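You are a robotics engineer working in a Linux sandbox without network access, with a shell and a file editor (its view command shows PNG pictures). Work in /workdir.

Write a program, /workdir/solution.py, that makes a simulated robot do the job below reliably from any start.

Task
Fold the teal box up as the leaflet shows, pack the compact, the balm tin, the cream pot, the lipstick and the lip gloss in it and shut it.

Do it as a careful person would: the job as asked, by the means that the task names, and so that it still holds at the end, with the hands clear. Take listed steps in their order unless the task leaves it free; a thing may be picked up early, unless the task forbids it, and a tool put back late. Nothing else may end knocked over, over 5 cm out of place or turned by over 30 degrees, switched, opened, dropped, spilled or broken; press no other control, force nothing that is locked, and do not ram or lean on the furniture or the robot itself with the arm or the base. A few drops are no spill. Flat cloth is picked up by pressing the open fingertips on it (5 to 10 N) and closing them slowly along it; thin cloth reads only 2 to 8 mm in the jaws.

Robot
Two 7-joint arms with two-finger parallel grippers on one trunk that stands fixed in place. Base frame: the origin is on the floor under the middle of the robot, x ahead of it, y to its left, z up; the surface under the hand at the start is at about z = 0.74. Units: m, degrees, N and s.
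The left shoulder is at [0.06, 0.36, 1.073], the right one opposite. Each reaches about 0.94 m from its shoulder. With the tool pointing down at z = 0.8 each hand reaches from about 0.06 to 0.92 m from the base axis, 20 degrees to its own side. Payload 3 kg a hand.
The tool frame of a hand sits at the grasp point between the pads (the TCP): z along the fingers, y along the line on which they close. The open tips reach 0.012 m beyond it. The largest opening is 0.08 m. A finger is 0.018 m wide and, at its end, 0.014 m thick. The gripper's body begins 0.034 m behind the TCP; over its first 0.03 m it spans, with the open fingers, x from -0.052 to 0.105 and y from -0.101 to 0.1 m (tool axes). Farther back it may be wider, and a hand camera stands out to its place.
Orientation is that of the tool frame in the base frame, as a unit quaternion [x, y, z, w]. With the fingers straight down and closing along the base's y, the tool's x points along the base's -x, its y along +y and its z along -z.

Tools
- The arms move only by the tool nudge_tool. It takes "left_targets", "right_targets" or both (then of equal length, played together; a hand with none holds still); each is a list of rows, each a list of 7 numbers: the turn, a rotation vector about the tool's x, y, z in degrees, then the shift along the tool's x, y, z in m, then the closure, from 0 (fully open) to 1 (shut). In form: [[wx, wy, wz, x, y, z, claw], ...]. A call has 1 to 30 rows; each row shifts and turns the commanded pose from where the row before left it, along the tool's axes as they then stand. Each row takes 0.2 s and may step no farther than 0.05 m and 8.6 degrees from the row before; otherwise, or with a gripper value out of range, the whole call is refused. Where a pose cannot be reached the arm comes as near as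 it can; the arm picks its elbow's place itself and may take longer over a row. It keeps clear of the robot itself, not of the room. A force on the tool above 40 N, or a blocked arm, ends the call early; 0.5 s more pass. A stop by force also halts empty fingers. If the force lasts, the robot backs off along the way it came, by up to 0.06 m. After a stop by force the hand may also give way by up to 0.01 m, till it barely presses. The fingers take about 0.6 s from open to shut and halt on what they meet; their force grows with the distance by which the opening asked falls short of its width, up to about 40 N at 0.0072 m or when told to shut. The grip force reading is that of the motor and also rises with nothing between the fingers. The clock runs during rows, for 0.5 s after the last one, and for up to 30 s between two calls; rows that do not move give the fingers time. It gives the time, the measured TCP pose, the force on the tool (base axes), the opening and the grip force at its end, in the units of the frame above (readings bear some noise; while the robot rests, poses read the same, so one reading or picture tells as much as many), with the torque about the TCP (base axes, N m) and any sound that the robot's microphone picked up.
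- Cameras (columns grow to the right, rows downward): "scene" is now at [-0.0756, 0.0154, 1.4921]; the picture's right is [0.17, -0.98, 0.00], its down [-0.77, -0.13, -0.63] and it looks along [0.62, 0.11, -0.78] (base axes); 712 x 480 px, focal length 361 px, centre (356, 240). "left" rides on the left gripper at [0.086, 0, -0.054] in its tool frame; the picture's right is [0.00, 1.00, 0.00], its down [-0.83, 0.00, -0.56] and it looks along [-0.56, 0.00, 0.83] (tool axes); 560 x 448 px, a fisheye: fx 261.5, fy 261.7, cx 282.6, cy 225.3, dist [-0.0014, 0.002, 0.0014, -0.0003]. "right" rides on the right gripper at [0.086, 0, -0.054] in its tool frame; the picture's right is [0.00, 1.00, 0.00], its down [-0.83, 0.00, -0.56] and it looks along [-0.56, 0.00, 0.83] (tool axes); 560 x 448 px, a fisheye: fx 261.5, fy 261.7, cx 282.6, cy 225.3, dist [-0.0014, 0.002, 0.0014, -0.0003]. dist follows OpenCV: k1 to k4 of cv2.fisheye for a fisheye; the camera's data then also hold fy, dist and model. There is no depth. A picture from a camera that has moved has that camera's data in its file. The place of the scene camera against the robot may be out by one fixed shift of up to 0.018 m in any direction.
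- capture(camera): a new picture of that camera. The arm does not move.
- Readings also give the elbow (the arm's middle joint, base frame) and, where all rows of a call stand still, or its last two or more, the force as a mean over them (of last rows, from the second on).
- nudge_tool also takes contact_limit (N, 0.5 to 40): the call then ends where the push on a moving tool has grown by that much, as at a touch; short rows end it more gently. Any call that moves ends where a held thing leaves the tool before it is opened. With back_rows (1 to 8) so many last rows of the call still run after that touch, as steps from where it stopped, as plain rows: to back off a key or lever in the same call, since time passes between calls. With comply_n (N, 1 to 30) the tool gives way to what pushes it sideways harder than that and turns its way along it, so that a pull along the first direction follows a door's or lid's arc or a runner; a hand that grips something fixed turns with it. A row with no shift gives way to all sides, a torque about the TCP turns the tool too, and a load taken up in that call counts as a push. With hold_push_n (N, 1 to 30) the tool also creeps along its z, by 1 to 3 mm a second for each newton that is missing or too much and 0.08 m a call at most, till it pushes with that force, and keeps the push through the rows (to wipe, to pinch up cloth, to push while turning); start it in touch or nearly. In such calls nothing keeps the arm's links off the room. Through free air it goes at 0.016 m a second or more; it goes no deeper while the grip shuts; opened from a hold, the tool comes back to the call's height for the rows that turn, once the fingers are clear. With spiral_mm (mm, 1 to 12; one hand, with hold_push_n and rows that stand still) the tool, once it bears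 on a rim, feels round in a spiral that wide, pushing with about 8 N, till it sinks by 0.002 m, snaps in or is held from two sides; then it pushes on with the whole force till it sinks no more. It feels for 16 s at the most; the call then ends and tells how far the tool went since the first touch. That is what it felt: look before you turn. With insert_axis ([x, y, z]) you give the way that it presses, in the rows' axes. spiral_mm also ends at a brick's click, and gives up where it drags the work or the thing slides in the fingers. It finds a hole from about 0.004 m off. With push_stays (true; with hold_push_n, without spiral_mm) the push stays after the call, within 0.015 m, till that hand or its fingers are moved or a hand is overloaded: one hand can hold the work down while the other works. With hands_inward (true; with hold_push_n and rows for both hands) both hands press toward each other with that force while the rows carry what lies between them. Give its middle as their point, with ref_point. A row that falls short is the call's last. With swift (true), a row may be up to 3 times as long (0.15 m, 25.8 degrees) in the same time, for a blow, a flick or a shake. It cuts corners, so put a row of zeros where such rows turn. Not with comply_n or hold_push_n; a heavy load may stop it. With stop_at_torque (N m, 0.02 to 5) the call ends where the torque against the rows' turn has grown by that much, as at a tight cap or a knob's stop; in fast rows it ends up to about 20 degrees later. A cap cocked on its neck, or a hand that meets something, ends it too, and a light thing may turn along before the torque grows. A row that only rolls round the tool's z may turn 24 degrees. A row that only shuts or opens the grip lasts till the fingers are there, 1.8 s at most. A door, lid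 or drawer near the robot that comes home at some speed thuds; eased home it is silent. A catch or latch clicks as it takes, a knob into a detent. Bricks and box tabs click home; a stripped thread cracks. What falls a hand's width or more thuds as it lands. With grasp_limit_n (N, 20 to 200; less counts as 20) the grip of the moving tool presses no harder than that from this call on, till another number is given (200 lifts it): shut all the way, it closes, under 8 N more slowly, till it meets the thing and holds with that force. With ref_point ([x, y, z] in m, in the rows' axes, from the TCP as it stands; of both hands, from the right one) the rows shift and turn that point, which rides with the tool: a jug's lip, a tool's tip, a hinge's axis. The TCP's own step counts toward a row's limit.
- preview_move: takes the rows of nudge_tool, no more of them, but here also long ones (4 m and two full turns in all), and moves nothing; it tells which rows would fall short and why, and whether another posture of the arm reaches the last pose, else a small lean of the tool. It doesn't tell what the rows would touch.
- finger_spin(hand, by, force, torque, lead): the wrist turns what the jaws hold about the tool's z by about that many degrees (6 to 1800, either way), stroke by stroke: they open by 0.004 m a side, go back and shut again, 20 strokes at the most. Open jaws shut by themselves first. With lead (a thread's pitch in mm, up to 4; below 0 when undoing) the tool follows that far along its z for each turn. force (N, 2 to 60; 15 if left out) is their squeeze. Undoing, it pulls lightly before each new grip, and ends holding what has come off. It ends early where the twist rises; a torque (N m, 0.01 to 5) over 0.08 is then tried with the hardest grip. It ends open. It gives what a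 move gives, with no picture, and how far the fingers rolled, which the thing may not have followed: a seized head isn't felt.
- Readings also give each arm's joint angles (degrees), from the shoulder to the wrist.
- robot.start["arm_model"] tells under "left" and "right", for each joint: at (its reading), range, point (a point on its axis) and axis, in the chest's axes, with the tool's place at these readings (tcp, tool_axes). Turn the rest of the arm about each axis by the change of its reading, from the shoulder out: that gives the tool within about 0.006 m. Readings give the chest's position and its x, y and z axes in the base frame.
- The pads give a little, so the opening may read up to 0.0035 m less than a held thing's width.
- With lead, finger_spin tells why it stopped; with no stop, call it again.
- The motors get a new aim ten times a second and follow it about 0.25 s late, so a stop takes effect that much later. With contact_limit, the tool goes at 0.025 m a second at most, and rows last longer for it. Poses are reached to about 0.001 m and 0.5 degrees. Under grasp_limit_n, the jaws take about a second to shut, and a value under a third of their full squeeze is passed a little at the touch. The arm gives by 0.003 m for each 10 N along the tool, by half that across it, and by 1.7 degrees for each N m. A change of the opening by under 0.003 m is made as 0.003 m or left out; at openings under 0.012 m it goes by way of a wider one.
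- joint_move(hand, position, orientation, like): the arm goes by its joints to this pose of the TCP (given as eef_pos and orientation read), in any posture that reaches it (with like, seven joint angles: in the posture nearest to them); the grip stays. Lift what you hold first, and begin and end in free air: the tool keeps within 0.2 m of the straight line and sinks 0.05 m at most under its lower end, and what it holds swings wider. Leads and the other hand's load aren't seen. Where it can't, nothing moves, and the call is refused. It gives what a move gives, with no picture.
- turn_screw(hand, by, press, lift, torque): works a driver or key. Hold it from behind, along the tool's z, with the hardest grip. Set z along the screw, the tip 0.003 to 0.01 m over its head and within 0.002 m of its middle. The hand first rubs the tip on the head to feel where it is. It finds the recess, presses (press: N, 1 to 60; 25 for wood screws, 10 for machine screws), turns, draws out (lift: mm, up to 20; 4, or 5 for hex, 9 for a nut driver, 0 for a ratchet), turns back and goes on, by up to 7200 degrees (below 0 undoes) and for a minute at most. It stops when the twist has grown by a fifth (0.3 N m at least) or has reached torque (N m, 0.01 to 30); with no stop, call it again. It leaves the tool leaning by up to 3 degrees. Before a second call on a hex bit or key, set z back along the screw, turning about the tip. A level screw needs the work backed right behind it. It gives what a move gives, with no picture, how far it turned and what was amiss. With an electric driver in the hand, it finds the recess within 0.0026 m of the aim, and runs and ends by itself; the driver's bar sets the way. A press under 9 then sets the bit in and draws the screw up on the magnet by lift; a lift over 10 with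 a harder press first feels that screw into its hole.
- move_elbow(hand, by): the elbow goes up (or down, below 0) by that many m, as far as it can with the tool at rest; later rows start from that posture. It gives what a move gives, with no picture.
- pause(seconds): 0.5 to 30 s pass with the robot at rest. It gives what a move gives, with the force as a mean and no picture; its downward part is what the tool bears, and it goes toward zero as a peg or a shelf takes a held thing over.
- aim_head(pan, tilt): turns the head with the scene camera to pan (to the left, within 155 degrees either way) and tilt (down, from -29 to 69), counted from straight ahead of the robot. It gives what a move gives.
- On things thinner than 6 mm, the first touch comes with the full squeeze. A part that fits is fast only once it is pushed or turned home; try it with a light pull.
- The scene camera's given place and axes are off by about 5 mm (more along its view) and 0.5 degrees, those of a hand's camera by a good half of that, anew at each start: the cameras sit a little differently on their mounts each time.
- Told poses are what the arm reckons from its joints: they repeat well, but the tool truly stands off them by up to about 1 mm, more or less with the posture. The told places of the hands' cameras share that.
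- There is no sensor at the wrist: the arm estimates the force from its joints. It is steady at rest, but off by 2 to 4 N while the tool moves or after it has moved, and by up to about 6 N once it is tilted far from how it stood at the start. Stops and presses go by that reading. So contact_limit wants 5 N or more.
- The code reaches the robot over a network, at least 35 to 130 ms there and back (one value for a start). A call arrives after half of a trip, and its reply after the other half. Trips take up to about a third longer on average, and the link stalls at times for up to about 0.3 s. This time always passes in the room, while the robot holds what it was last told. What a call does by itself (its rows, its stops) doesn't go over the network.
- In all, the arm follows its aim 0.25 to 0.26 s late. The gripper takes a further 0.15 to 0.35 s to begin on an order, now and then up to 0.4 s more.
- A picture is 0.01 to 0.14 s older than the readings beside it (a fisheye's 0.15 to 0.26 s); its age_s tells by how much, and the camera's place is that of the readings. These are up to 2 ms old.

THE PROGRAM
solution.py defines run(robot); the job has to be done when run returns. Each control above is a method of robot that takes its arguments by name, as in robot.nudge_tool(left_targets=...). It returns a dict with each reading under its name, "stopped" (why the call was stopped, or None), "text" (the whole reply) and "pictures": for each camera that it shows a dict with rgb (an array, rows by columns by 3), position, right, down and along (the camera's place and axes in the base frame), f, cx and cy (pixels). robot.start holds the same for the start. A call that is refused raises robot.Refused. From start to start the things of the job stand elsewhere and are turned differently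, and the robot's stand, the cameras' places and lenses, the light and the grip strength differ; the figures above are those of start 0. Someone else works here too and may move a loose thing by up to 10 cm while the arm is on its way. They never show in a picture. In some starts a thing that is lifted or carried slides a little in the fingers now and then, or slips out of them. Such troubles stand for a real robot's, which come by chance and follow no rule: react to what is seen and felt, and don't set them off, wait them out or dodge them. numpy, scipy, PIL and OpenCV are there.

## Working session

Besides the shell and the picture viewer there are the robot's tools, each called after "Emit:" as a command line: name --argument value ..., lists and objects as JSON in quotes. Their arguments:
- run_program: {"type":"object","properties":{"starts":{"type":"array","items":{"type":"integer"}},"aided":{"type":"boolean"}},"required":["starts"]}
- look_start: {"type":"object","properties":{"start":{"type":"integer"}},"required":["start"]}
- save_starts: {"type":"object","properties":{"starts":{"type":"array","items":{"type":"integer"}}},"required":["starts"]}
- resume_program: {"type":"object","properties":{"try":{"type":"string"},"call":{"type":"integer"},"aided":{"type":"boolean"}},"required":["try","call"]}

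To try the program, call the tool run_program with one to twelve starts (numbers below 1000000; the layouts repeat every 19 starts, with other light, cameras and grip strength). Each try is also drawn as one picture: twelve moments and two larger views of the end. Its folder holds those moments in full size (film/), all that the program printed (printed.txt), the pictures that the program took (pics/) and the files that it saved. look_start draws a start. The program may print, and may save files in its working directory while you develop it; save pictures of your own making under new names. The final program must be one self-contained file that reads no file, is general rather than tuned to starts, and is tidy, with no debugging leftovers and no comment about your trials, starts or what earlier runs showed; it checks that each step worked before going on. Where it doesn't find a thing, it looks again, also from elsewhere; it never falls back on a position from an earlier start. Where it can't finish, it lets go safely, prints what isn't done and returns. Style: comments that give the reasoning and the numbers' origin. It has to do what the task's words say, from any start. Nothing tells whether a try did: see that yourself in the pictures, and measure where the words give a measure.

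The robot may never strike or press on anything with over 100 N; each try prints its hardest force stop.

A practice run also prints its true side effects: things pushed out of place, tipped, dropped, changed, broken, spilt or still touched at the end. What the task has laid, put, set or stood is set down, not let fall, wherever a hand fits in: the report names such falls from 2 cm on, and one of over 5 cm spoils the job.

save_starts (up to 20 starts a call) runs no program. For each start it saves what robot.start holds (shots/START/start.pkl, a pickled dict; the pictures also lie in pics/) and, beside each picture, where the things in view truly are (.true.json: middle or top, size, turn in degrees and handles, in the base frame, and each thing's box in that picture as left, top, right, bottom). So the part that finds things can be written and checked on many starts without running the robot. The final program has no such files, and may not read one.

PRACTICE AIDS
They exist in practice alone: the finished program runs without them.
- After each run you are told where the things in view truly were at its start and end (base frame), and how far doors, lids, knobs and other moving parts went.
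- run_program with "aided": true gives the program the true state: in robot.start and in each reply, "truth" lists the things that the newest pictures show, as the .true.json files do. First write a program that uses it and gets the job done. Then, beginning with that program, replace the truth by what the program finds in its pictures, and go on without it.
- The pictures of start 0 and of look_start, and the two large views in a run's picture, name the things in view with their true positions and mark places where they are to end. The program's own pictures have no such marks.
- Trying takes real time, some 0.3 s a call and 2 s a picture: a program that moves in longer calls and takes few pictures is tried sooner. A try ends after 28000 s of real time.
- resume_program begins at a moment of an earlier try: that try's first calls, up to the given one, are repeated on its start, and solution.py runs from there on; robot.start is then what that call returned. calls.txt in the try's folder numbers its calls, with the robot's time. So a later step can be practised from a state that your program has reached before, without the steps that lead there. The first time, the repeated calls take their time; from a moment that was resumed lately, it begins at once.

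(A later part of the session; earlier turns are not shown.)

View /workdir/m.png

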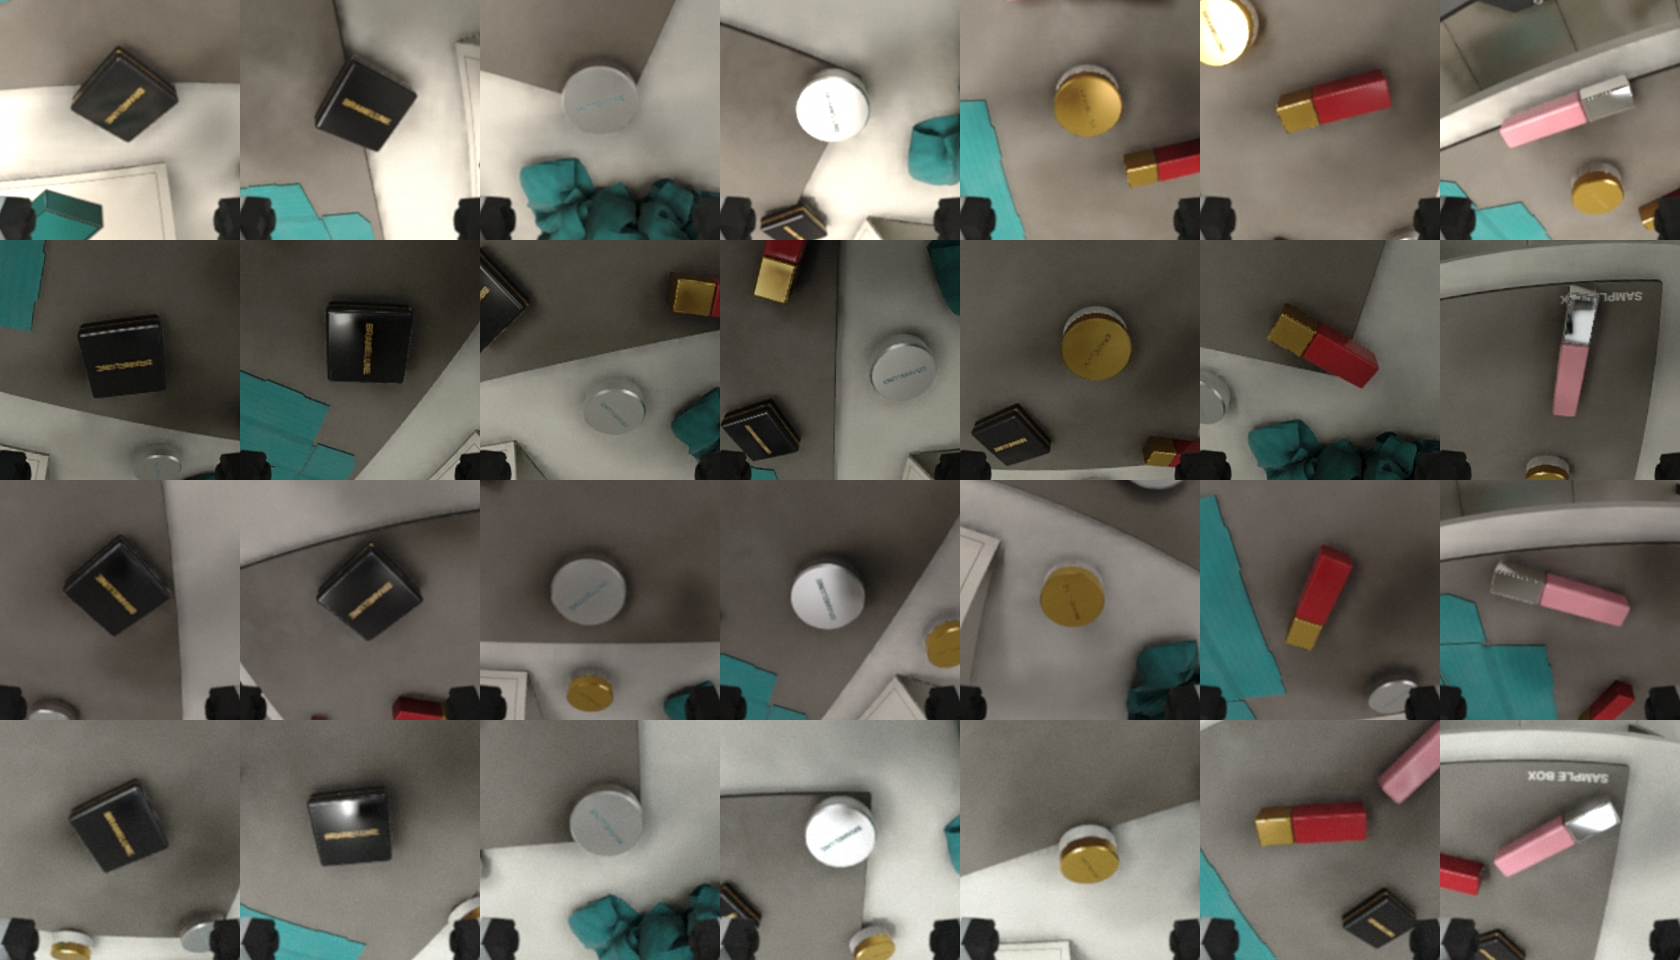

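```bash
cd /workdir && ls dev runs | head -120 && cat dev/arms.py
```

```text
dev:
arms.py
cam.py
crop.py
dbg.py
hand.pkl
handview.py
kin.py
lay.py
lib0.py
lib1.py
mont.py
pack_opt.py
st
steps1.py
x.py
x_all2.py
x_back.py
x_close.py
x_data.py
x_ears.py
x_front.py
x_guide.py
x_pack.py
x_wings.py

runs:
002_start7
003_start7
004_start8
005_start8
006_start8
007_start8
008_start8
009_start8
010_start8
010_start9
011_start2
011_start6
011_start8
011_start9
012_start14
012_start6
012_start8
012_start9
013_start2
013_start6
013_start9
014_start9
015_start9
016_start2
016_start6
017_start9
018_start9
019_start9
020_start2
020_start6
021_start2
021_start6
022_start2
022_start6
023_start2
024_start2
025_start6
026_start6
027_start6
028_start6
029_start6
030_start6
031_start6
032_start6
033_start6
034_start6
035_start6
036_start6
037_start21
037_start22
037_start24
037_start25
037_start27
037_start32
037_start34
037_start35
037_start36
037_start38
import numpy as np
import cv2
from scipy.spatial.transform import Rotation

LEFT, RIGHT = "left", "right"
HANDS = (LEFT, RIGHT)
X, Y, Z = np.eye(3)
TIP = 12.0


def sind(a):
    return np.sin(np.radians(a))


def cosd(a):
    return np.cos(np.radians(a))


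def vec(*a):
    return np.array(a, float)


def turn(axis, degrees):
    return Rotation.from_rotvec(np.radians(degrees) * np.asarray(axis, float)).as_matrix()


def down(heading, lean_x=0.0, lean_y=0.0):
    """Tool axes with the fingers down, the camera toward `heading`, the wrist leaning to +x, +y."""
    return turn(X, -lean_y) @ turn(Y, lean_x) @ turn(Z, heading) @ np.diag([1.0, -1.0, -1.0])


class Frame:
    """A level frame: origin in base millimetres, yaw in degrees."""

    def __init__(self, origin, yaw=0.0):
        self.origin, self.yaw, self.axes = np.array(origin, float), float(yaw), turn(Z, yaw)

    def out(self, p):
        return np.asarray(p, float) @ self.axes.T + self.origin

    def into(self, p):
        return (np.asarray(p, float) - self.origin) @ self.axes


class Halted(Exception):
    """A move ended before its last row."""


class Way:
    """A waypoint; what is None stays as it was."""

    def __init__(self, at=None, axes=None, claw=None, step=45.0):
        self.at, self.axes, self.claw, self.step = at, axes, claw, step


class Arms:
    def __init__(self, robot):
        self.robot, self.now = robot, dict(robot.start)
        self.frame = Frame([0, 0, 0])
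        self.clicks = 0
        self.claw = {h: 0.0 for h in HANDS}
        self.aims = {h: self.measured(h) for h in HANDS}

    def measured(self, hand):
        axes = Rotation.from_quat(self.now[hand + "_orientation"]).as_matrix()
        return 1000 * np.array(self.now[hand + "_eef_pos"]) + TIP * axes[:, 2], axes

    def tip(self, hand):
        return self.frame.into(self.measured(hand)[0])

    def aim(self, hand):
        return self.frame.into(self.aims[hand][0])

    def axes(self, hand):
        return self.frame.axes.T @ self.aims[hand][1]

    def force(self, hand):
        return np.array(self.now[hand + "_wrist_force"]) @ self.frame.axes

    def gap(self, hand):
        return 1000 * self.now[hand + "_opening"]

    def call(self, name, **args):
        reply = getattr(self.robot, name)(**args)
        self.now.update(reply)
        self.clicks += sum(line.count("click") for line in reply["text"].splitlines() if line.startswith("heard"))
        return reply

    def rows(self, hand, ways):
        (tip, axes), claw, out = self.aims[hand], self.claw[hand], []
        for way in ways:
            tip0, axes0 = tip, axes
            shift = np.zeros(3) if way.at is None else self.frame.out(way.at) - tip0
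            goal = axes0 if way.axes is None else self.frame.axes @ way.axes
            claw = claw if way.claw is None else way.claw
            swing = Rotation.from_matrix(axes0.T @ goal).as_rotvec()
            count = int(max(1, np.ceil(np.linalg.norm(shift) / way.step - 0.05),
                            np.ceil(np.degrees(np.linalg.norm(swing)) / 8.4)))
            for part in np.arange(1, count + 1) / count:
                next_axes = axes0 @ Rotation.from_rotvec(swing * part).as_matrix()
                tcp = tip - TIP * axes[:, 2]
                row_turn = Rotation.from_matrix(axes.T @ next_axes).as_rotvec(degrees=True).round(2)
                row_shift = (axes.T @ (tip0 + shift * part - TIP * next_axes[:, 2] - tcp)).round(1)
                tcp = tcp + axes @ row_shift
                axes = axes @ Rotation.from_rotvec(row_turn, degrees=True).as_matrix()
                tip = tcp + TIP * axes[:, 2]
                out.append(([*map(float, row_turn), *map(float, row_shift / 1000), float(claw)], (tip, axes)))
        return out

    def play(self, ways, **options):
        rows = {h: self.rows(h, w) for h, w in ways.items()}
        count = max(map(len, rows.values()))
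        for steps in rows.values():
            steps += [([0.0] * 6 + steps[-1][0][6:], steps[-1][1])] * (count - len(steps))
        for first in range(0, count, 30):
            part = {h: steps[first:first + 30] for h, steps in rows.items()}
            reply = self.call("nudge_tool", **{h + "_targets": [s[0] for s in part[h]] for h in part}, **options)
            for h, steps in part.items():
                self.claw[h], self.aims[h] = steps[-1][0][6], steps[-1][1]
            if reply["stopped"] or "commanded pose is now" in reply["text"] or "out of reach" in reply["text"]:
                self.aims = {h: self.measured(h) for h in HANDS}
                raise Halted(reply["stopped"] or "out of reach")

    def move(self, hand, *ways, **options):
        self.play({hand: ways}, **options)

    def squeeze(self, hand, *ways):
        """A move that closes on yielding card, which the robot may take for a lost hold: go on then."""
        for _ in range(3):
            try:
                return self.move(hand, *ways)
            except Halted as why:
                if "left the tool" not in str(why):
                    raise
```

```bash
cd /workdir && cat dev/dbg.py dev/steps1.py
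```

```text
# ---- development harness ----
import pickle, os, traceback
def log(*a):
    with open('log.txt','a') as f: f.write(' '.join(map(str,a))+'\n')
class Dev(Arms):
    n=0
    def call(s,name,**k):
        r=Arms.call(s,name,**k); s.n+=1
        ex=[l for l in r['text'].split('\n') if l and not l.startswith(('left_','right_','chest','head','clock','stops so far')) and 'joints allow a turn' not in l]
        if name!='capture' and ex: log('   !',s.n,name,' | '.join(ex)[:400])
        return r
    def cap(s,*cs): return [s.call('capture',camera=c)['pictures'][c] for c in cs]
    def truth(s): return {t['name']:t for t in s.now.get('truth',[])}
    def true_frame(s):
        b=s.truth()['teal box']; return Frame([*(1000*np.array(b['centre'][:2])),748],b['yaw']%360-180)
    def rep(s,tag,*hs):
        T=s.truth(); out=f"{s.n} {s.now['clock']:.0f}s {tag}:"
        for h in hs: out+=f' {h[0]}{s.tip(h).round(1).tolist()} F{s.force(h).round(1).tolist()} g{s.gap(h):.1f}'
        b=T.get('teal box')
        if b: out+=f" box{s.frame.into(1000*np.array(b['centre'])).round(1).tolist()},{b['yaw']%360-180-s.frame.yaw:.1f},{b['tilt']}"
        out+=' '+' '.join(''.join(w[0] for w in n.split()[2:])+f"={t['now']:.0f}" for n,t in sorted(T.items()) if 'now' in t and abs(t['now'])>0.6)
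        log(out.replace(', ',','))
    def mark(s,tag):
        pickle.dump({k:((v.origin,v.yaw) if k=='frame' else v) for k,v in s.__dict__.items() if k!='robot'},open(f'/workdir/dev/st/{tag}_{s.key}.pkl','wb')); log('MARK',tag,s.n)
def start(robot,tag=None):
    a=Dev(robot)
    if robot.start['clock']>0 and tag is None:
        a.key='r'; a.claw={h:(1.0 if a.gap(h)<8 else 1-a.gap(h)/80) for h in HANDS}
        if 'teal box' not in a.truth(): a.cap('scene'); a.call('pause',seconds=0.5)
        a.frame=a.true_frame()
    elif robot.start['clock']>0:
        import glob
        best=min((pickle.load(open(f,'rb')) for f in glob.glob(f'/workdir/dev/st/{tag}_*.pkl')),key=lambda d:abs(d['now']['clock']-robot.start['clock'])/1000+sum(np.abs(np.array(d['now'][k])-robot.start[k]).sum() for k in ('left_eef_pos','right_eef_pos')))
        a.__dict__.update(best); a.frame=Frame(*a.frame)
    else: a.key='%d_%d'%tuple(np.round(1000*np.array(robot.start['right_eef_pos'][:2])))
    return a

def fail(a):
    import sys
    e=sys.exc_info(); log('FAIL',repr(e[1])[:150],[f.lineno for f in traceback.extract_tb(e[2])]); a.rep('fail',LEFT,RIGHT); log(a.now['left_joint angles'],a.now['right_joint angles'])

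FINGER = 13.3
HALF_X, HALF_Y, WALL = 101.0, 74.5, 52.0
def claw(gap): return 1 - gap / 80

def pin(a, hand, x, y, axes=None, claw=0.0):
    axes = down(180, 8) if axes is None else axes
    a.move(hand, Way([x, y, 110], axes, claw), Way([x, y, 20]), Way([x, y, 7], step=6), Way([x, y, -4], step=1.5))
    a.frame = a.true_frame()

def unpin(a, hand, z=130):
    p = a.aim(hand); a.move(hand, Way([p[0], p[1], 10], step=5), Way([p[0], p[1], z]))

def grip(a, hand, x, y, axes, z=18):
    a.move(hand, Way([x, y, 90], axes, claw(36)), Way([x, y, z], step=25), Way(claw=1.0))

def ungrip(a, hand, z=110):
    p = a.aim(hand); a.move(hand, Way(claw=claw(36)), Way([p[0], p[1], z]))


def lift_edge(a, hand, hinge, out, length, heading, top, tag, bite=3, grow=1, shrink=0):
    lean = -3 * out; floor = 0.3
    axes = down(heading, lean[0], lean[1])
    P = lambda u, z: hinge + (u + FINGER) * out + z * Z
    a.move(hand, Way(P(length + 6, 70), turn(Y, 8 * (hand == RIGHT and out[0] < 0)) @ axes, 1.0), Way(P(length + 6, 20), axes), Way(P(length + 6, 5), step=8), Way(P(length + 4, floor), step=1.2))
    a.cap(hand)
    K = lambda t: P((length - shrink * t / top) * cosd(t) - np.interp(t, [0, 20], [bite, bite + grow]), (length - shrink * t / top) * sind(t) + floor)
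    a.move(hand, Way(K(0), step=2.5)); a.rep(tag + ' 0', hand)
    a.move(hand, *[Way(K(t)) for t in (2, 4, 7, 10, 14, 18, 22, 26, 30)]); a.rep(tag + ' 30', hand)
    a.move(hand, *[Way(K(t)) for t in np.linspace(30, top, 7)[1:]]); a.rep(tag + ' top', hand)
    a.move(hand, Way(P(length + 8, length * sind(top)), step=15)); a.rep(tag + ' lifted')
    a.frame = a.true_frame()

def crease(a, hand, hinge, out, length, final, tag, axes=None, hold=12, half=FINGER):
    P = lambda u, z: hinge + (u + half) * out + z * Z
    def K(t):
        if t < 90: return P(length * cosd(t) - np.interp(t, [60, 90], [2, -0.85]), length * sind(t) - 9)
        return P((length - 10) * cosd(t) + 0.85 * sind(t), 0.9 + (length - 10) * sind(t) - 0.85 * cosd(t))
    a.move(hand, Way(P(length + 8, 8), axes, step=12), *[Way(K(t)) for t in np.linspace(20, final, 20)])
    a.call('pause', seconds=hold); a.rep(tag + ' held', hand)
    a.move(hand, *[Way(K(t)) for t in np.linspace(final, 68, 8)[1:]], Way(K(68) + 50 * Z)); a.rep(tag + ' rest')


def fold_ear(a, hand, sx, sy, final, tag, hold=12, r=34):
    spin = sx * sy
    K = lambda t, z=35: (vec(sx * (HALF_X - r * sind(t)), sy * (72 + r * cosd(t)), z), down(180 + spin * (t - 90)))
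    a.move(hand, Way(a.aim(hand) * [1, 1, 0] + 85 * Z), Way(None, down(180)), Way(*K(0, 85), claw(36)), Way(*K(0), step=25), Way(claw=1.0)); a.cap(hand); a.rep(tag + ' 0', hand)
    a.move(hand, *[Way(*K(t)) for t in np.linspace(0, 80, 11)[1:]]); a.rep(tag + ' 80', hand)
    a.move(hand, *[Way(*K(t)) for t in np.linspace(80, final, 9)[1:]])
    a.call('pause', seconds=hold); a.rep(tag + ' held', hand)
    a.move(hand, *[Way(*K(t)) for t in np.linspace(final, 84, 9)[1:]], Way(claw=claw(20)), Way(*K(84, 85))); a.rep(tag + ' rest')
    a.frame = a.true_frame()

def shift(a, hand, sx, dx, dy, y=0):
    grip(a, hand, sx * HALF_X, y, down(90 if hand == LEFT else 270))
    a.move(hand, Way(a.aim(hand) + [dx, dy, 0.5], step=8)); a.rep('drag', hand)
    ungrip(a, hand); a.frame = a.true_frame()

def front_wall(a):
    x=-24; h=LEFT
    lift_edge(a, h, vec(x, 75, 0), Y, 107, 180, 72, 'front', bite=2.5, grow=1, shrink=4)
    gap=34; back=FINGER+gap/2
    P=lambda v,z: vec(x,75+v+back,z)
    a.move(h, Way(P(118,100),down(180),claw(gap)), Way(P(110,30),step=15)); a.cap(h); a.rep('start',h)
    a.move(h, *[Way(P(v,z),step=6) for v,z in ((97,37),(86,53),(72,68),(58,78),(42,86),(25,90),(5,91),(-12,89),(-27,82),(-36,70),(-39,62),(-41,55))]); a.rep('over',h)
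    a.move(h, *[Way(P(v,z),step=3) for v,z in ((-42,48),(-44,40),(-44,12))]); a.rep('down',h)
    for g in (26,18,13,0): a.squeeze(h, Way([x,76.5-max(g,7)/2,12],None,claw(g),step=2),Way(),Way())
    a.rep('shut',h)
    a.move(h, Way(claw=claw(30)),Way([x,72,70])); a.rep('free',h)

def latch(a):
    h=LEFT
    for k in range(4):
        a.move(h, Way([0,72.5,68],None,claw(24)), Way(), Way([0,72.5,20],step=15))
        a.squeeze(h, Way(claw=claw(6.0))); a.rep('g6',h)
        a.move(h, Way(claw=claw(24)), Way([0,72,64])); a.move(h, Way(claw=1.0),Way([0,68,58]),Way([0,68,50],step=1.5),Way(),Way([0,70,68],step=8)); a.rep('pressed',h)
        if a.clicks>=2: return

def lidpt(bw,phi,x,r,n): return vec(x,-74.5-51.5*cosd(bw)-r*cosd(phi)+n*sind(phi),0.85+51.5*sind(bw)+r*sind(phi)+n*cosd(phi))
def push(phi,x=10):
    bw=np.interp(phi,[0,45,100],[0,45,89]); l=np.interp(phi,[15,35,60,120,180],[-35,-45,-45,-25,-10])
    u,s=vec(0,sind(l),cosd(l)),vec(0,cosd(l),-sind(l))
    c=lidpt(bw,phi,x,143,-0.85)-15*u if phi<45 else lidpt(bw,phi,x,128,-0.85)
    return Way(c-9*s,down(270,0,l),step=12)
def tuck(al,t,d,g=50):
    l=max(0,np.degrees(np.arcsin(d*sind(t)/g))-al)
    H=vec(0,-74.5+143*cosd(al),52.4+143*sind(al)); F=H+d*vec(0,cosd(al-t),sind(al-t))+0.85*vec(0,-sind(al-t),cosd(al-t))
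    return Way(F-g/2*vec(0,cosd(l),-sind(l)),down(180,0,l),claw(g),step=6)

def press(al,r,x=10,l=-25):
    return Way(lidpt(89.5,180-al,x,r,-0.85)-9*vec(0,cosd(l),-sind(l)),down(270,0,l),step=12)
def guide(al,t,d,x=0,l=28):
    H=vec(x,-74.5+143*cosd(al),52.4+143*sind(al)); F=H+d*vec(0,cosd(al-t),sind(al-t))+0.85*vec(0,-sind(al-t),cosd(al-t))
    return Way(F+9*vec(0,cosd(l),-sind(l)),down(90,0,l),1.0,step=12)
```

```bash
cd /workdir && for f in x_ears x_wings x_back x_close x_all2 x_data; do echo "#### $f"; cat dev/$f.py; done; cat dev/cam.py
```

```text
#### x_ears

def run(robot):
    a = start(robot)
    try:
        a.frame = a.true_frame()
        a.play({LEFT: [Way([-60, 260, 220], down(90))], RIGHT: [Way([65, -112, 150], down(270, 0, -20))]})
        pin(a, RIGHT, 65, -50, down(270, 0, -20), 1.0)
        lift_edge(a, LEFT, vec(-HALF_X, 50, 0), -X, WALL, 90, 70, 'near')
        crease(a, LEFT, vec(-HALF_X, 50, 0), -X, WALL, 150, 'near', down(90, 3, 12))
        unpin(a, RIGHT); a.move(RIGHT, Way([100, -200, 160], down(270)))
        shift(a, LEFT, -1, -58, -30)
        pin(a, LEFT, -30, 112, down(180, 3))
        lift_edge(a, RIGHT, vec(HALF_X, -50, 0), X, WALL, 270, 70, 'far')
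        crease(a, RIGHT, vec(HALF_X, -50, 0), X, WALL, 150, 'far', down(270, -3, -12)); a.move(RIGHT, Way([100, -200, 130], down(270)))
        unpin(a, LEFT); a.move(LEFT, Way([0, 170, 130], down(90, 0, 10), 1.0))
        if a.frame.origin[0] < 462: shift(a, RIGHT, 1, 465 - a.frame.origin[0], 0)
        pin(a, LEFT, 0, 165, down(90, 0, 10), 1.0); a.mark('sides')
        fold_ear(a, RIGHT, 1, -1, 142, 'far back')
        fold_ear(a, RIGHT, -1, -1, 142, 'near back')
        a.move(RIGHT, Way([0, -200, 130]), Way(None, down(270, 0, -10), 1.0)); unpin(a, LEFT)
        pin(a, RIGHT, 0, -200, down(270, 0, -10), 1.0)
        fold_ear(a, LEFT, 1, 1, 142, 'far front')
        fold_ear(a, LEFT, -1, 1, 142, 'near front')
        a.move(LEFT, Way([-30, 200, 130], down(180)))
        unpin(a, RIGHT); grip(a, RIGHT, HALF_X, -40, down(270, 0, -22), 28); a.frame = a.true_frame(); a.rep('grip', RIGHT)
        a.cap('scene'); a.move(LEFT, Way()); a.rep('all'); a.mark('ears')
    except Exception: fail(a)
#### x_wings

def run(robot):
    a = start(robot,'ears')
    try:
        front_wall(a); a.move(LEFT, Way([-60,130,110],down(90)))
        a.move(RIGHT, Way(a.aim(RIGHT)+[12,80,0.5],step=8)); ungrip(a,RIGHT); a.frame=a.true_frame()
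        a.move(RIGHT, Way([-60,-280,100],down(270)))
        pin(a, LEFT, -30, -140, down(90,0,24), 1.0)
        lift_edge(a, RIGHT, vec(-97.5,-230,0), -X, 43.5, 270, 70, 'nearwing')
        crease(a, RIGHT, vec(-97.5,-225,0), -X, 43.5, 168, 'nearwing', down(270,3,-12))
        a.move(RIGHT, Way([60,-280,100],down(270))); unpin(a, LEFT, 90)
        shift(a, LEFT, -1, -85, 0)
        pin(a, LEFT, -30, -140, down(90,0,24), 1.0)
        lift_edge(a, RIGHT, vec(97.5,-230,0), X, 43.5, 270, 70, 'farwing')
        crease(a, RIGHT, vec(97.5,-225,0), X, 43.5, 168, 'farwing', down(270,-3,-12))
        a.move(RIGHT, Way([60,-330,80],down(270)))
        lift_edge(a, RIGHT, vec(20,-269,0), -Y, 43, 180, 70, 'tuck')
        a.move(RIGHT, Way(None,down(270)))
        crease(a, RIGHT, vec(0,-269,0), -Y, 43, 170, 'tuck', down(270,0,-6),half=9)
        a.move(RIGHT, Way([60,-300,100],down(270))); unpin(a, LEFT, 90)
        grip(a, LEFT, -HALF_X, 35, down(90,0,22), 28); a.frame=a.true_frame(); a.cap('scene',RIGHT); a.move(LEFT,Way()); a.rep('grip',LEFT); a.mark('wings')
    except Exception: fail(a)
#### x_back

def run(robot):
    a = start(robot)
    try:
        latch(a); a.move(LEFT, Way([-60,130,110],down(90)))
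        a.move(RIGHT, Way(a.aim(RIGHT)+[12,80,0.5],step=8)); ungrip(a,RIGHT); a.frame=a.true_frame()
        a.move(RIGHT, Way([-60,-280,100],down(270)))
        pin(a, LEFT, -30, -140, down(90,0,24), 1.0)
        lift_edge(a, RIGHT, vec(-97.5,-230,0), -X, 43.5, 270, 70, 'nearwing')
        crease(a, RIGHT, vec(-97.5,-225,0), -X, 43.5, 168, 'nearwing', down(270,3,-12))
        a.move(RIGHT, Way([60,-280,100],down(270))); unpin(a, LEFT, 90)
        shift(a, LEFT, -1, -85, 0)
        pin(a, LEFT, -30, -140, down(90,0,24), 1.0)
        lift_edge(a, RIGHT, vec(97.5,-230,0), X, 43.5, 270, 70, 'farwing')
        crease(a, RIGHT, vec(97.5,-225,0), X, 43.5, 168, 'farwing', down(270,-3,-12))
        a.move(RIGHT, Way([60,-330,80],down(270)))
        lift_edge(a, RIGHT, vec(20,-269,0), -Y, 43, 180, 70, 'tuck')
        a.move(RIGHT, Way(None,down(270)))
        crease(a, RIGHT, vec(0,-269,0), -Y, 43, 170, 'tuck', down(270,0,-6),half=9)
        a.move(RIGHT, Way([60,-300,100],down(270))); unpin(a, LEFT, 90)
        grip(a, LEFT, -HALF_X, 35, down(90,0,26), 30); a.frame=a.true_frame(); a.cap('scene',RIGHT); a.move(LEFT,Way()); a.rep('grip',LEFT); a.mark('wings')
        def lidpt(bw,phi,x,r,n): return vec(x,-74.5-51.5*cosd(bw)-r*cosd(phi)+n*sind(phi),0.85+51.5*sind(bw)+r*sind(phi)+n*cosd(phi))
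        G=lambda bw,phi: Way(lidpt(bw,phi,95,80,27),down(270,0,-35+phi),step=12)
        a.move(RIGHT, Way([95,-250,100],down(270,0,-35),claw(36)), G(0,0), Way(claw=1.0)); a.rep('wing',RIGHT)
        for bw,phi in ((10,10),(20,20),(30,30),(40,38),(50,45),(60,52),(70,58),(80,64),(90,70)):
            a.move(RIGHT,G(bw,phi)); a.rep(f'{bw},{phi}',RIGHT)
        a.cap('scene'); a.call('pause',seconds=12)
        a.move(RIGHT,G(80,64),G(70,58),G(60,52),G(50,45),Way(claw=claw(36)),Way(lidpt(50,45,95,130,100))); a.rep('rest'); a.cap('scene'); a.call('pause',seconds=3); a.rep('rest'); a.mark('back')
    except Exception: fail(a)
#### x_close

def run(robot):
    a = start(robot)
    try:
        a.aims[LEFT]=(a.aims[LEFT][0]-5*Z,a.aims[LEFT][1])
        a.move(RIGHT, Way(None,down(270)))
        crease(a, RIGHT, vec(0,-269,0), -Y, 43, 105, 'tuck', down(270,0,-6),half=9,hold=0.5)
        a.move(RIGHT, Way([60,-300,100],down(270))); unpin(a, LEFT, 90); a.frame=a.true_frame()
        a.move(LEFT,Way([-20,80,90],down(90,0,40),1.0),Way([-20,70,65]),Way([-20,70,55],step=1.5)); a.rep('pin',LEFT); a.mark('tuck')
        G=lambda bw,phi: Way(lidpt(bw,phi,92,80,27),turn(X,-phi)@turn(Y,-11)@down(270,0,-35),step=12)
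        w=G(0,0); a.move(RIGHT, Way(w.at-80*w.axes[:,2],w.axes,claw(36)), w, Way(claw=1.0)); a.rep('wing',RIGHT)
        a.move(RIGHT,*[G(*p) for p in ((10,10),(20,20),(30,30),(40,38),(50,45),(60,52),(70,58),(80,64),(88,70))]); a.cap('scene'); a.call('pause',seconds=6); a.rep('up',RIGHT,LEFT)
        w=G(40,38); a.move(RIGHT,G(80,64),G(70,58),G(60,52),G(50,45),w,Way(claw=claw(36)),Way(w.at-70*w.axes[:,2])); a.rep('rest'); a.mark('back')
        w=push(15); a.move(RIGHT,Way([60,-330,200],down(270,0,-20),1.0),Way(w.at+[0,-50,30],w.axes),w); a.rep('under',RIGHT); a.cap('scene')
        a.move(RIGHT,*[push(p) for p in range(20,121,5)]); a.rep('120',RIGHT,LEFT); a.cap('scene')
        a.move(LEFT,Way([-20,85,70],step=5),Way([-20,240,130],down(90)),Way([0,260,200],down(180),claw(50)))
        a.move(RIGHT,*[push(p) for p in range(125,166,5)]); a.cap('scene'); a.call('pause',seconds=4); a.rep('165',RIGHT)
        a.move(RIGHT,*[push(p) for p in range(160,119,-10)],Way([0,-140,170],down(270,0,-35),0.0),Way([0,-125,34])); a.cap('scene');a.move(RIGHT,Way([0,-83.5,32],step=5)); a.rep('backed',RIGHT); a.mark('backed')
        w=tuck(58,50,28); a.move(LEFT,Way(w.at+[0,0,25]),w); a.cap(LEFT)
        for p in ((50,52,28),(42,55,29),(35,62,30),(30,80,30),(25,98,30),(20,106,30),(15,104,30),(10,98,20),(6,93,12)):
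            a.move(LEFT,tuck(*p)); a.rep(f'{p}',LEFT)
        a.move(LEFT,Way(a.aim(LEFT)+[0,6,30],step=6)); a.rep('off',LEFT); a.call('pause',seconds=5); a.rep('off',LEFT)
        a.move(RIGHT,Way([0,-120,40]),Way([40,-240,160],down(270)))
        a.move(LEFT,Way([0,45,85],down(180),1.0),Way(),Way(),Way([0,45,49],step=3),Way()); a.rep('press',LEFT)
        a.move(LEFT,Way([0,45,90],step=5),Way([0,200,200])); a.cap('scene'); a.call('pause',seconds=1); a.rep('up'); a.call('pause',seconds=30); a.rep('later')
    except Exception: fail(a)
#### x_all2

def where(a,n):
    t=a.truth()[n]; return a.frame.into(1000*np.array(t['centre'])),t['yaw']-a.frame.yaw,1000*np.array(t['size']),t['tilt']
def run(robot):
    a = start(robot,'back'); h=LEFT
    try:
        a.aims[LEFT]=(a.aims[LEFT][0]-3.8*Z,a.aims[LEFT][1])
        a.move(RIGHT,Way([80,-330,200],down(270,0,-20),1.0))
        a.move(h,Way([-20,85,70],step=5),Way([0,240,140],down(90)))
        for n,(px,py,pa) in (('compact',(36,30,4)),('balm tin',(52,-34,51)),('cream pot',(-43,37,0)),('lipstick',(-53,-27,-10)),('lip gloss',(-5,-16,2))):
            for attempt in range(3):
                try:
                    a.move(h,Way([130,280,200],down(180))); a.cap(h); c,yaw,size,_=where(a,n); w=size[1]; z=c[2]-size[2]/2+6.5
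                    if n=='balm tin':
                        ax=down(180,-14); a.move(h,Way([c[0],c[1],80],ax,claw(w+20)),Way([c[0],c[1],z+3],step=15),Way(claw=1.0)); a.rep('far',h)
                        a.move(h,Way([c[0],c[1],45],step=12),Way([120,180,45],step=30),Way([120,180,16],step=8),Way(claw=claw(w+20)),Way([120,180,90],down(180))); a.cap(h)
                        c,yaw,size,_=where(a,n); log(c); z=6.5
                    hd=141 if 'tin' in n else 90 if 'pot' in n else (yaw-45)%(90 if n=='compact' else 180)+45
                    a.move(h,Way([c[0],c[1],90],down(hd),claw(w+20))); a.cap(h); a.move(h,Way([c[0],c[1],z],step=15),Way(claw=1.0),grasp_limit_n=20); a.rep(n,h); log(a.now['left_gripper_force'])
                    a.move(h,Way([c[0],c[1],72],step=15)); a.call('pause',seconds=1); log(a.gap(h),a.now['left_gripper_force']); a.cap(h); a.frame=a.true_frame()
                    a.move(h,Way([px,py,72],down(90+pa),step=30),Way([px,py,30],step=15),Way([px,py,8.7],step=4)); a.rep('set',h)
                    a.move(h,Way(claw=claw(w+7)),Way([px,py,30],step=8),Way([px,py,110])); log([(k,where(a,k)) for k in (n,) if k in a.truth()])
                    break
                except Halted: a.move(h,Way(a.aim(h)*[1,1,0]+130*Z))
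        a.cap(h); a.frame=a.true_frame()
        a.move(LEFT,Way([-20,80,90],down(90,0,40),1.0),Way([-20,70,65]),Way([-20,70,55],step=1.5)); a.mark('packed')
        w=push(15); a.move(RIGHT,Way([60,-330,200],down(270,0,-20),1.0),Way(w.at+[0,-50,30],w.axes),w)
        a.move(RIGHT,*[push(p) for p in range(20,121,5)]); a.rep('120',RIGHT,LEFT); a.cap('scene')
        a.move(LEFT,Way([-20,85,70],step=5),Way([-20,240,130],down(90)),Way([0,260,200],down(180),claw(50))); a.rep('left off',RIGHT)
        for p0 in (125,140,155):
            a.move(RIGHT,*[push(p) for p in range(p0,p0+11,5)]); a.rep(str(p0+10),RIGHT)
        a.move(RIGHT,press(20,110),press(26,70)); a.rep('r70',RIGHT)
        w=guide(26,35,30); a.move(LEFT,Way([0,200,170],w.axes,1.0),Way(w.at+[0,10,20]),w); a.rep('at',LEFT)
        for t in (55,70,85,100,112): a.move(LEFT,guide(26,t-7,30),guide(26,t,30)); a.rep(f't{t}',LEFT)
        for p in ((22,111,31),(19,109,32),(16,106,27),(13,102,20),(10,98,13)):
            a.play({LEFT:[guide(*p)],RIGHT:[press(p[0],70)]}); a.rep(f'{p}',LEFT,RIGHT)
        a.move(LEFT,Way(a.aim(LEFT)+[0,15,8],step=5),Way([0,230,150],down(90))); a.rep('off',RIGHT)
        for al in (6,2,-1,-4,-7): a.move(RIGHT,press(al+2,70),press(al,70)); a.rep(f'a{al}',RIGHT)
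        a.move(RIGHT,Way(a.aim(RIGHT)+[0,0,30],step=6),Way([60,-200,220])); a.cap('scene'); a.call('pause',seconds=1); a.rep('up')
        for k in range(2): a.call('pause',seconds=30); log(a.truth()['teal box lid']['now'])
    except Exception: fail(a)
#### x_data

def run(robot):
    a = start(robot); D=[]; g=np.random.default_rng(int(robot.start['right_eef_pos'][0]*1e4))
    def shot(h,tag):
        a.move(h,Way(),Way()); p=a.cap(h)[0]; D.append((tag,h,p,a.measured(h),a.gap(h),a.truth()))
    try:
        a.frame=a.true_frame(); T=a.truth(); D.append(('scene','scene',robot.start['pictures']['scene'],None,None,T))
        for h,hs,y in ((RIGHT,(180,340,270),-40),(LEFT,(180,260,90),30)):
            for hd in hs: a.move(h,Way([-10,y,170],down(hd),0.0)); shot(h,'cal')
            a.move(h,Way([-10,y,25],None,1.0))
            try: a.move(h,Way([-10,y,-15],step=2),contact_limit=6)
            except Halted: pass
            a.rep('touch',h); a.move(h,Way([-10,y,170]))
            if h==RIGHT: a.move(h,Way([40,-330,200]))
        for p in ((-60,260,230),(60,270,230),(40,380,230)):
            a.move(h,Way(p,down(180),0.0)); shot(h,'survey'); T.update(a.truth())
        for n in ('compact','balm tin','cream pot','lipstick','lip gloss'):
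            c=1000*np.array(T[n]['centre']); r=c[:2]-[60,360]; c[:2]-=r*max(0,1-760/np.linalg.norm(r)); c=a.frame.into(c)
            for hd in (180,100):
                a.move(h,Way([*(c[:2]+g.uniform(-8,8,2)),100],down(hd+g.uniform(-25,25)),0.0)); shot(h,n); T.update(a.truth())
    except Exception: fail(a)
    pickle.dump(D,open('data.pkl','wb'))
import numpy as np, json, cv2
from PIL import Image
def load(f):
    p=json.load(open(f[:-4]+'.json')); p['rgb']=np.array(Image.open(f).convert('RGB')); return p
def project(pic,P):
    d=np.asarray(P,float)-np.array(pic['position'])
    x,y,z=d@np.array(pic['right']),d@np.array(pic['down']),d@np.array(pic['along'])
    if pic.get('model')=='fisheye':
        r=np.hypot(x,y)+1e-12;t=np.arctan2(r,z);k=pic['dist']
        td=t*(1+k[0]*t**2+k[1]*t**4+k[2]*t**6+k[3]*t**8)
        return np.stack([pic['cx']+pic['f']*td*x/r,pic['cy']+pic['fy']*td*y/r],-1)
    return np.stack([pic['cx']+pic['f']*x/z,pic['cy']+pic['f']*y/z],-1)
def top(pic,c,hx,hy,res,z):
    xs=c[0]+hx-np.arange(int(2*hx/res))*res; ys=c[1]+hy-np.arange(int(2*hy/res))*res
    X,Y=np.meshgrid(xs,ys,indexing='ij'); uv=project(pic,np.stack([X,Y,X*0+z],-1)).astype(np.float32)
    return cv2.remap(pic['rgb'],uv[...,0],uv[...,1],cv2.INTER_CUBIC)
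```

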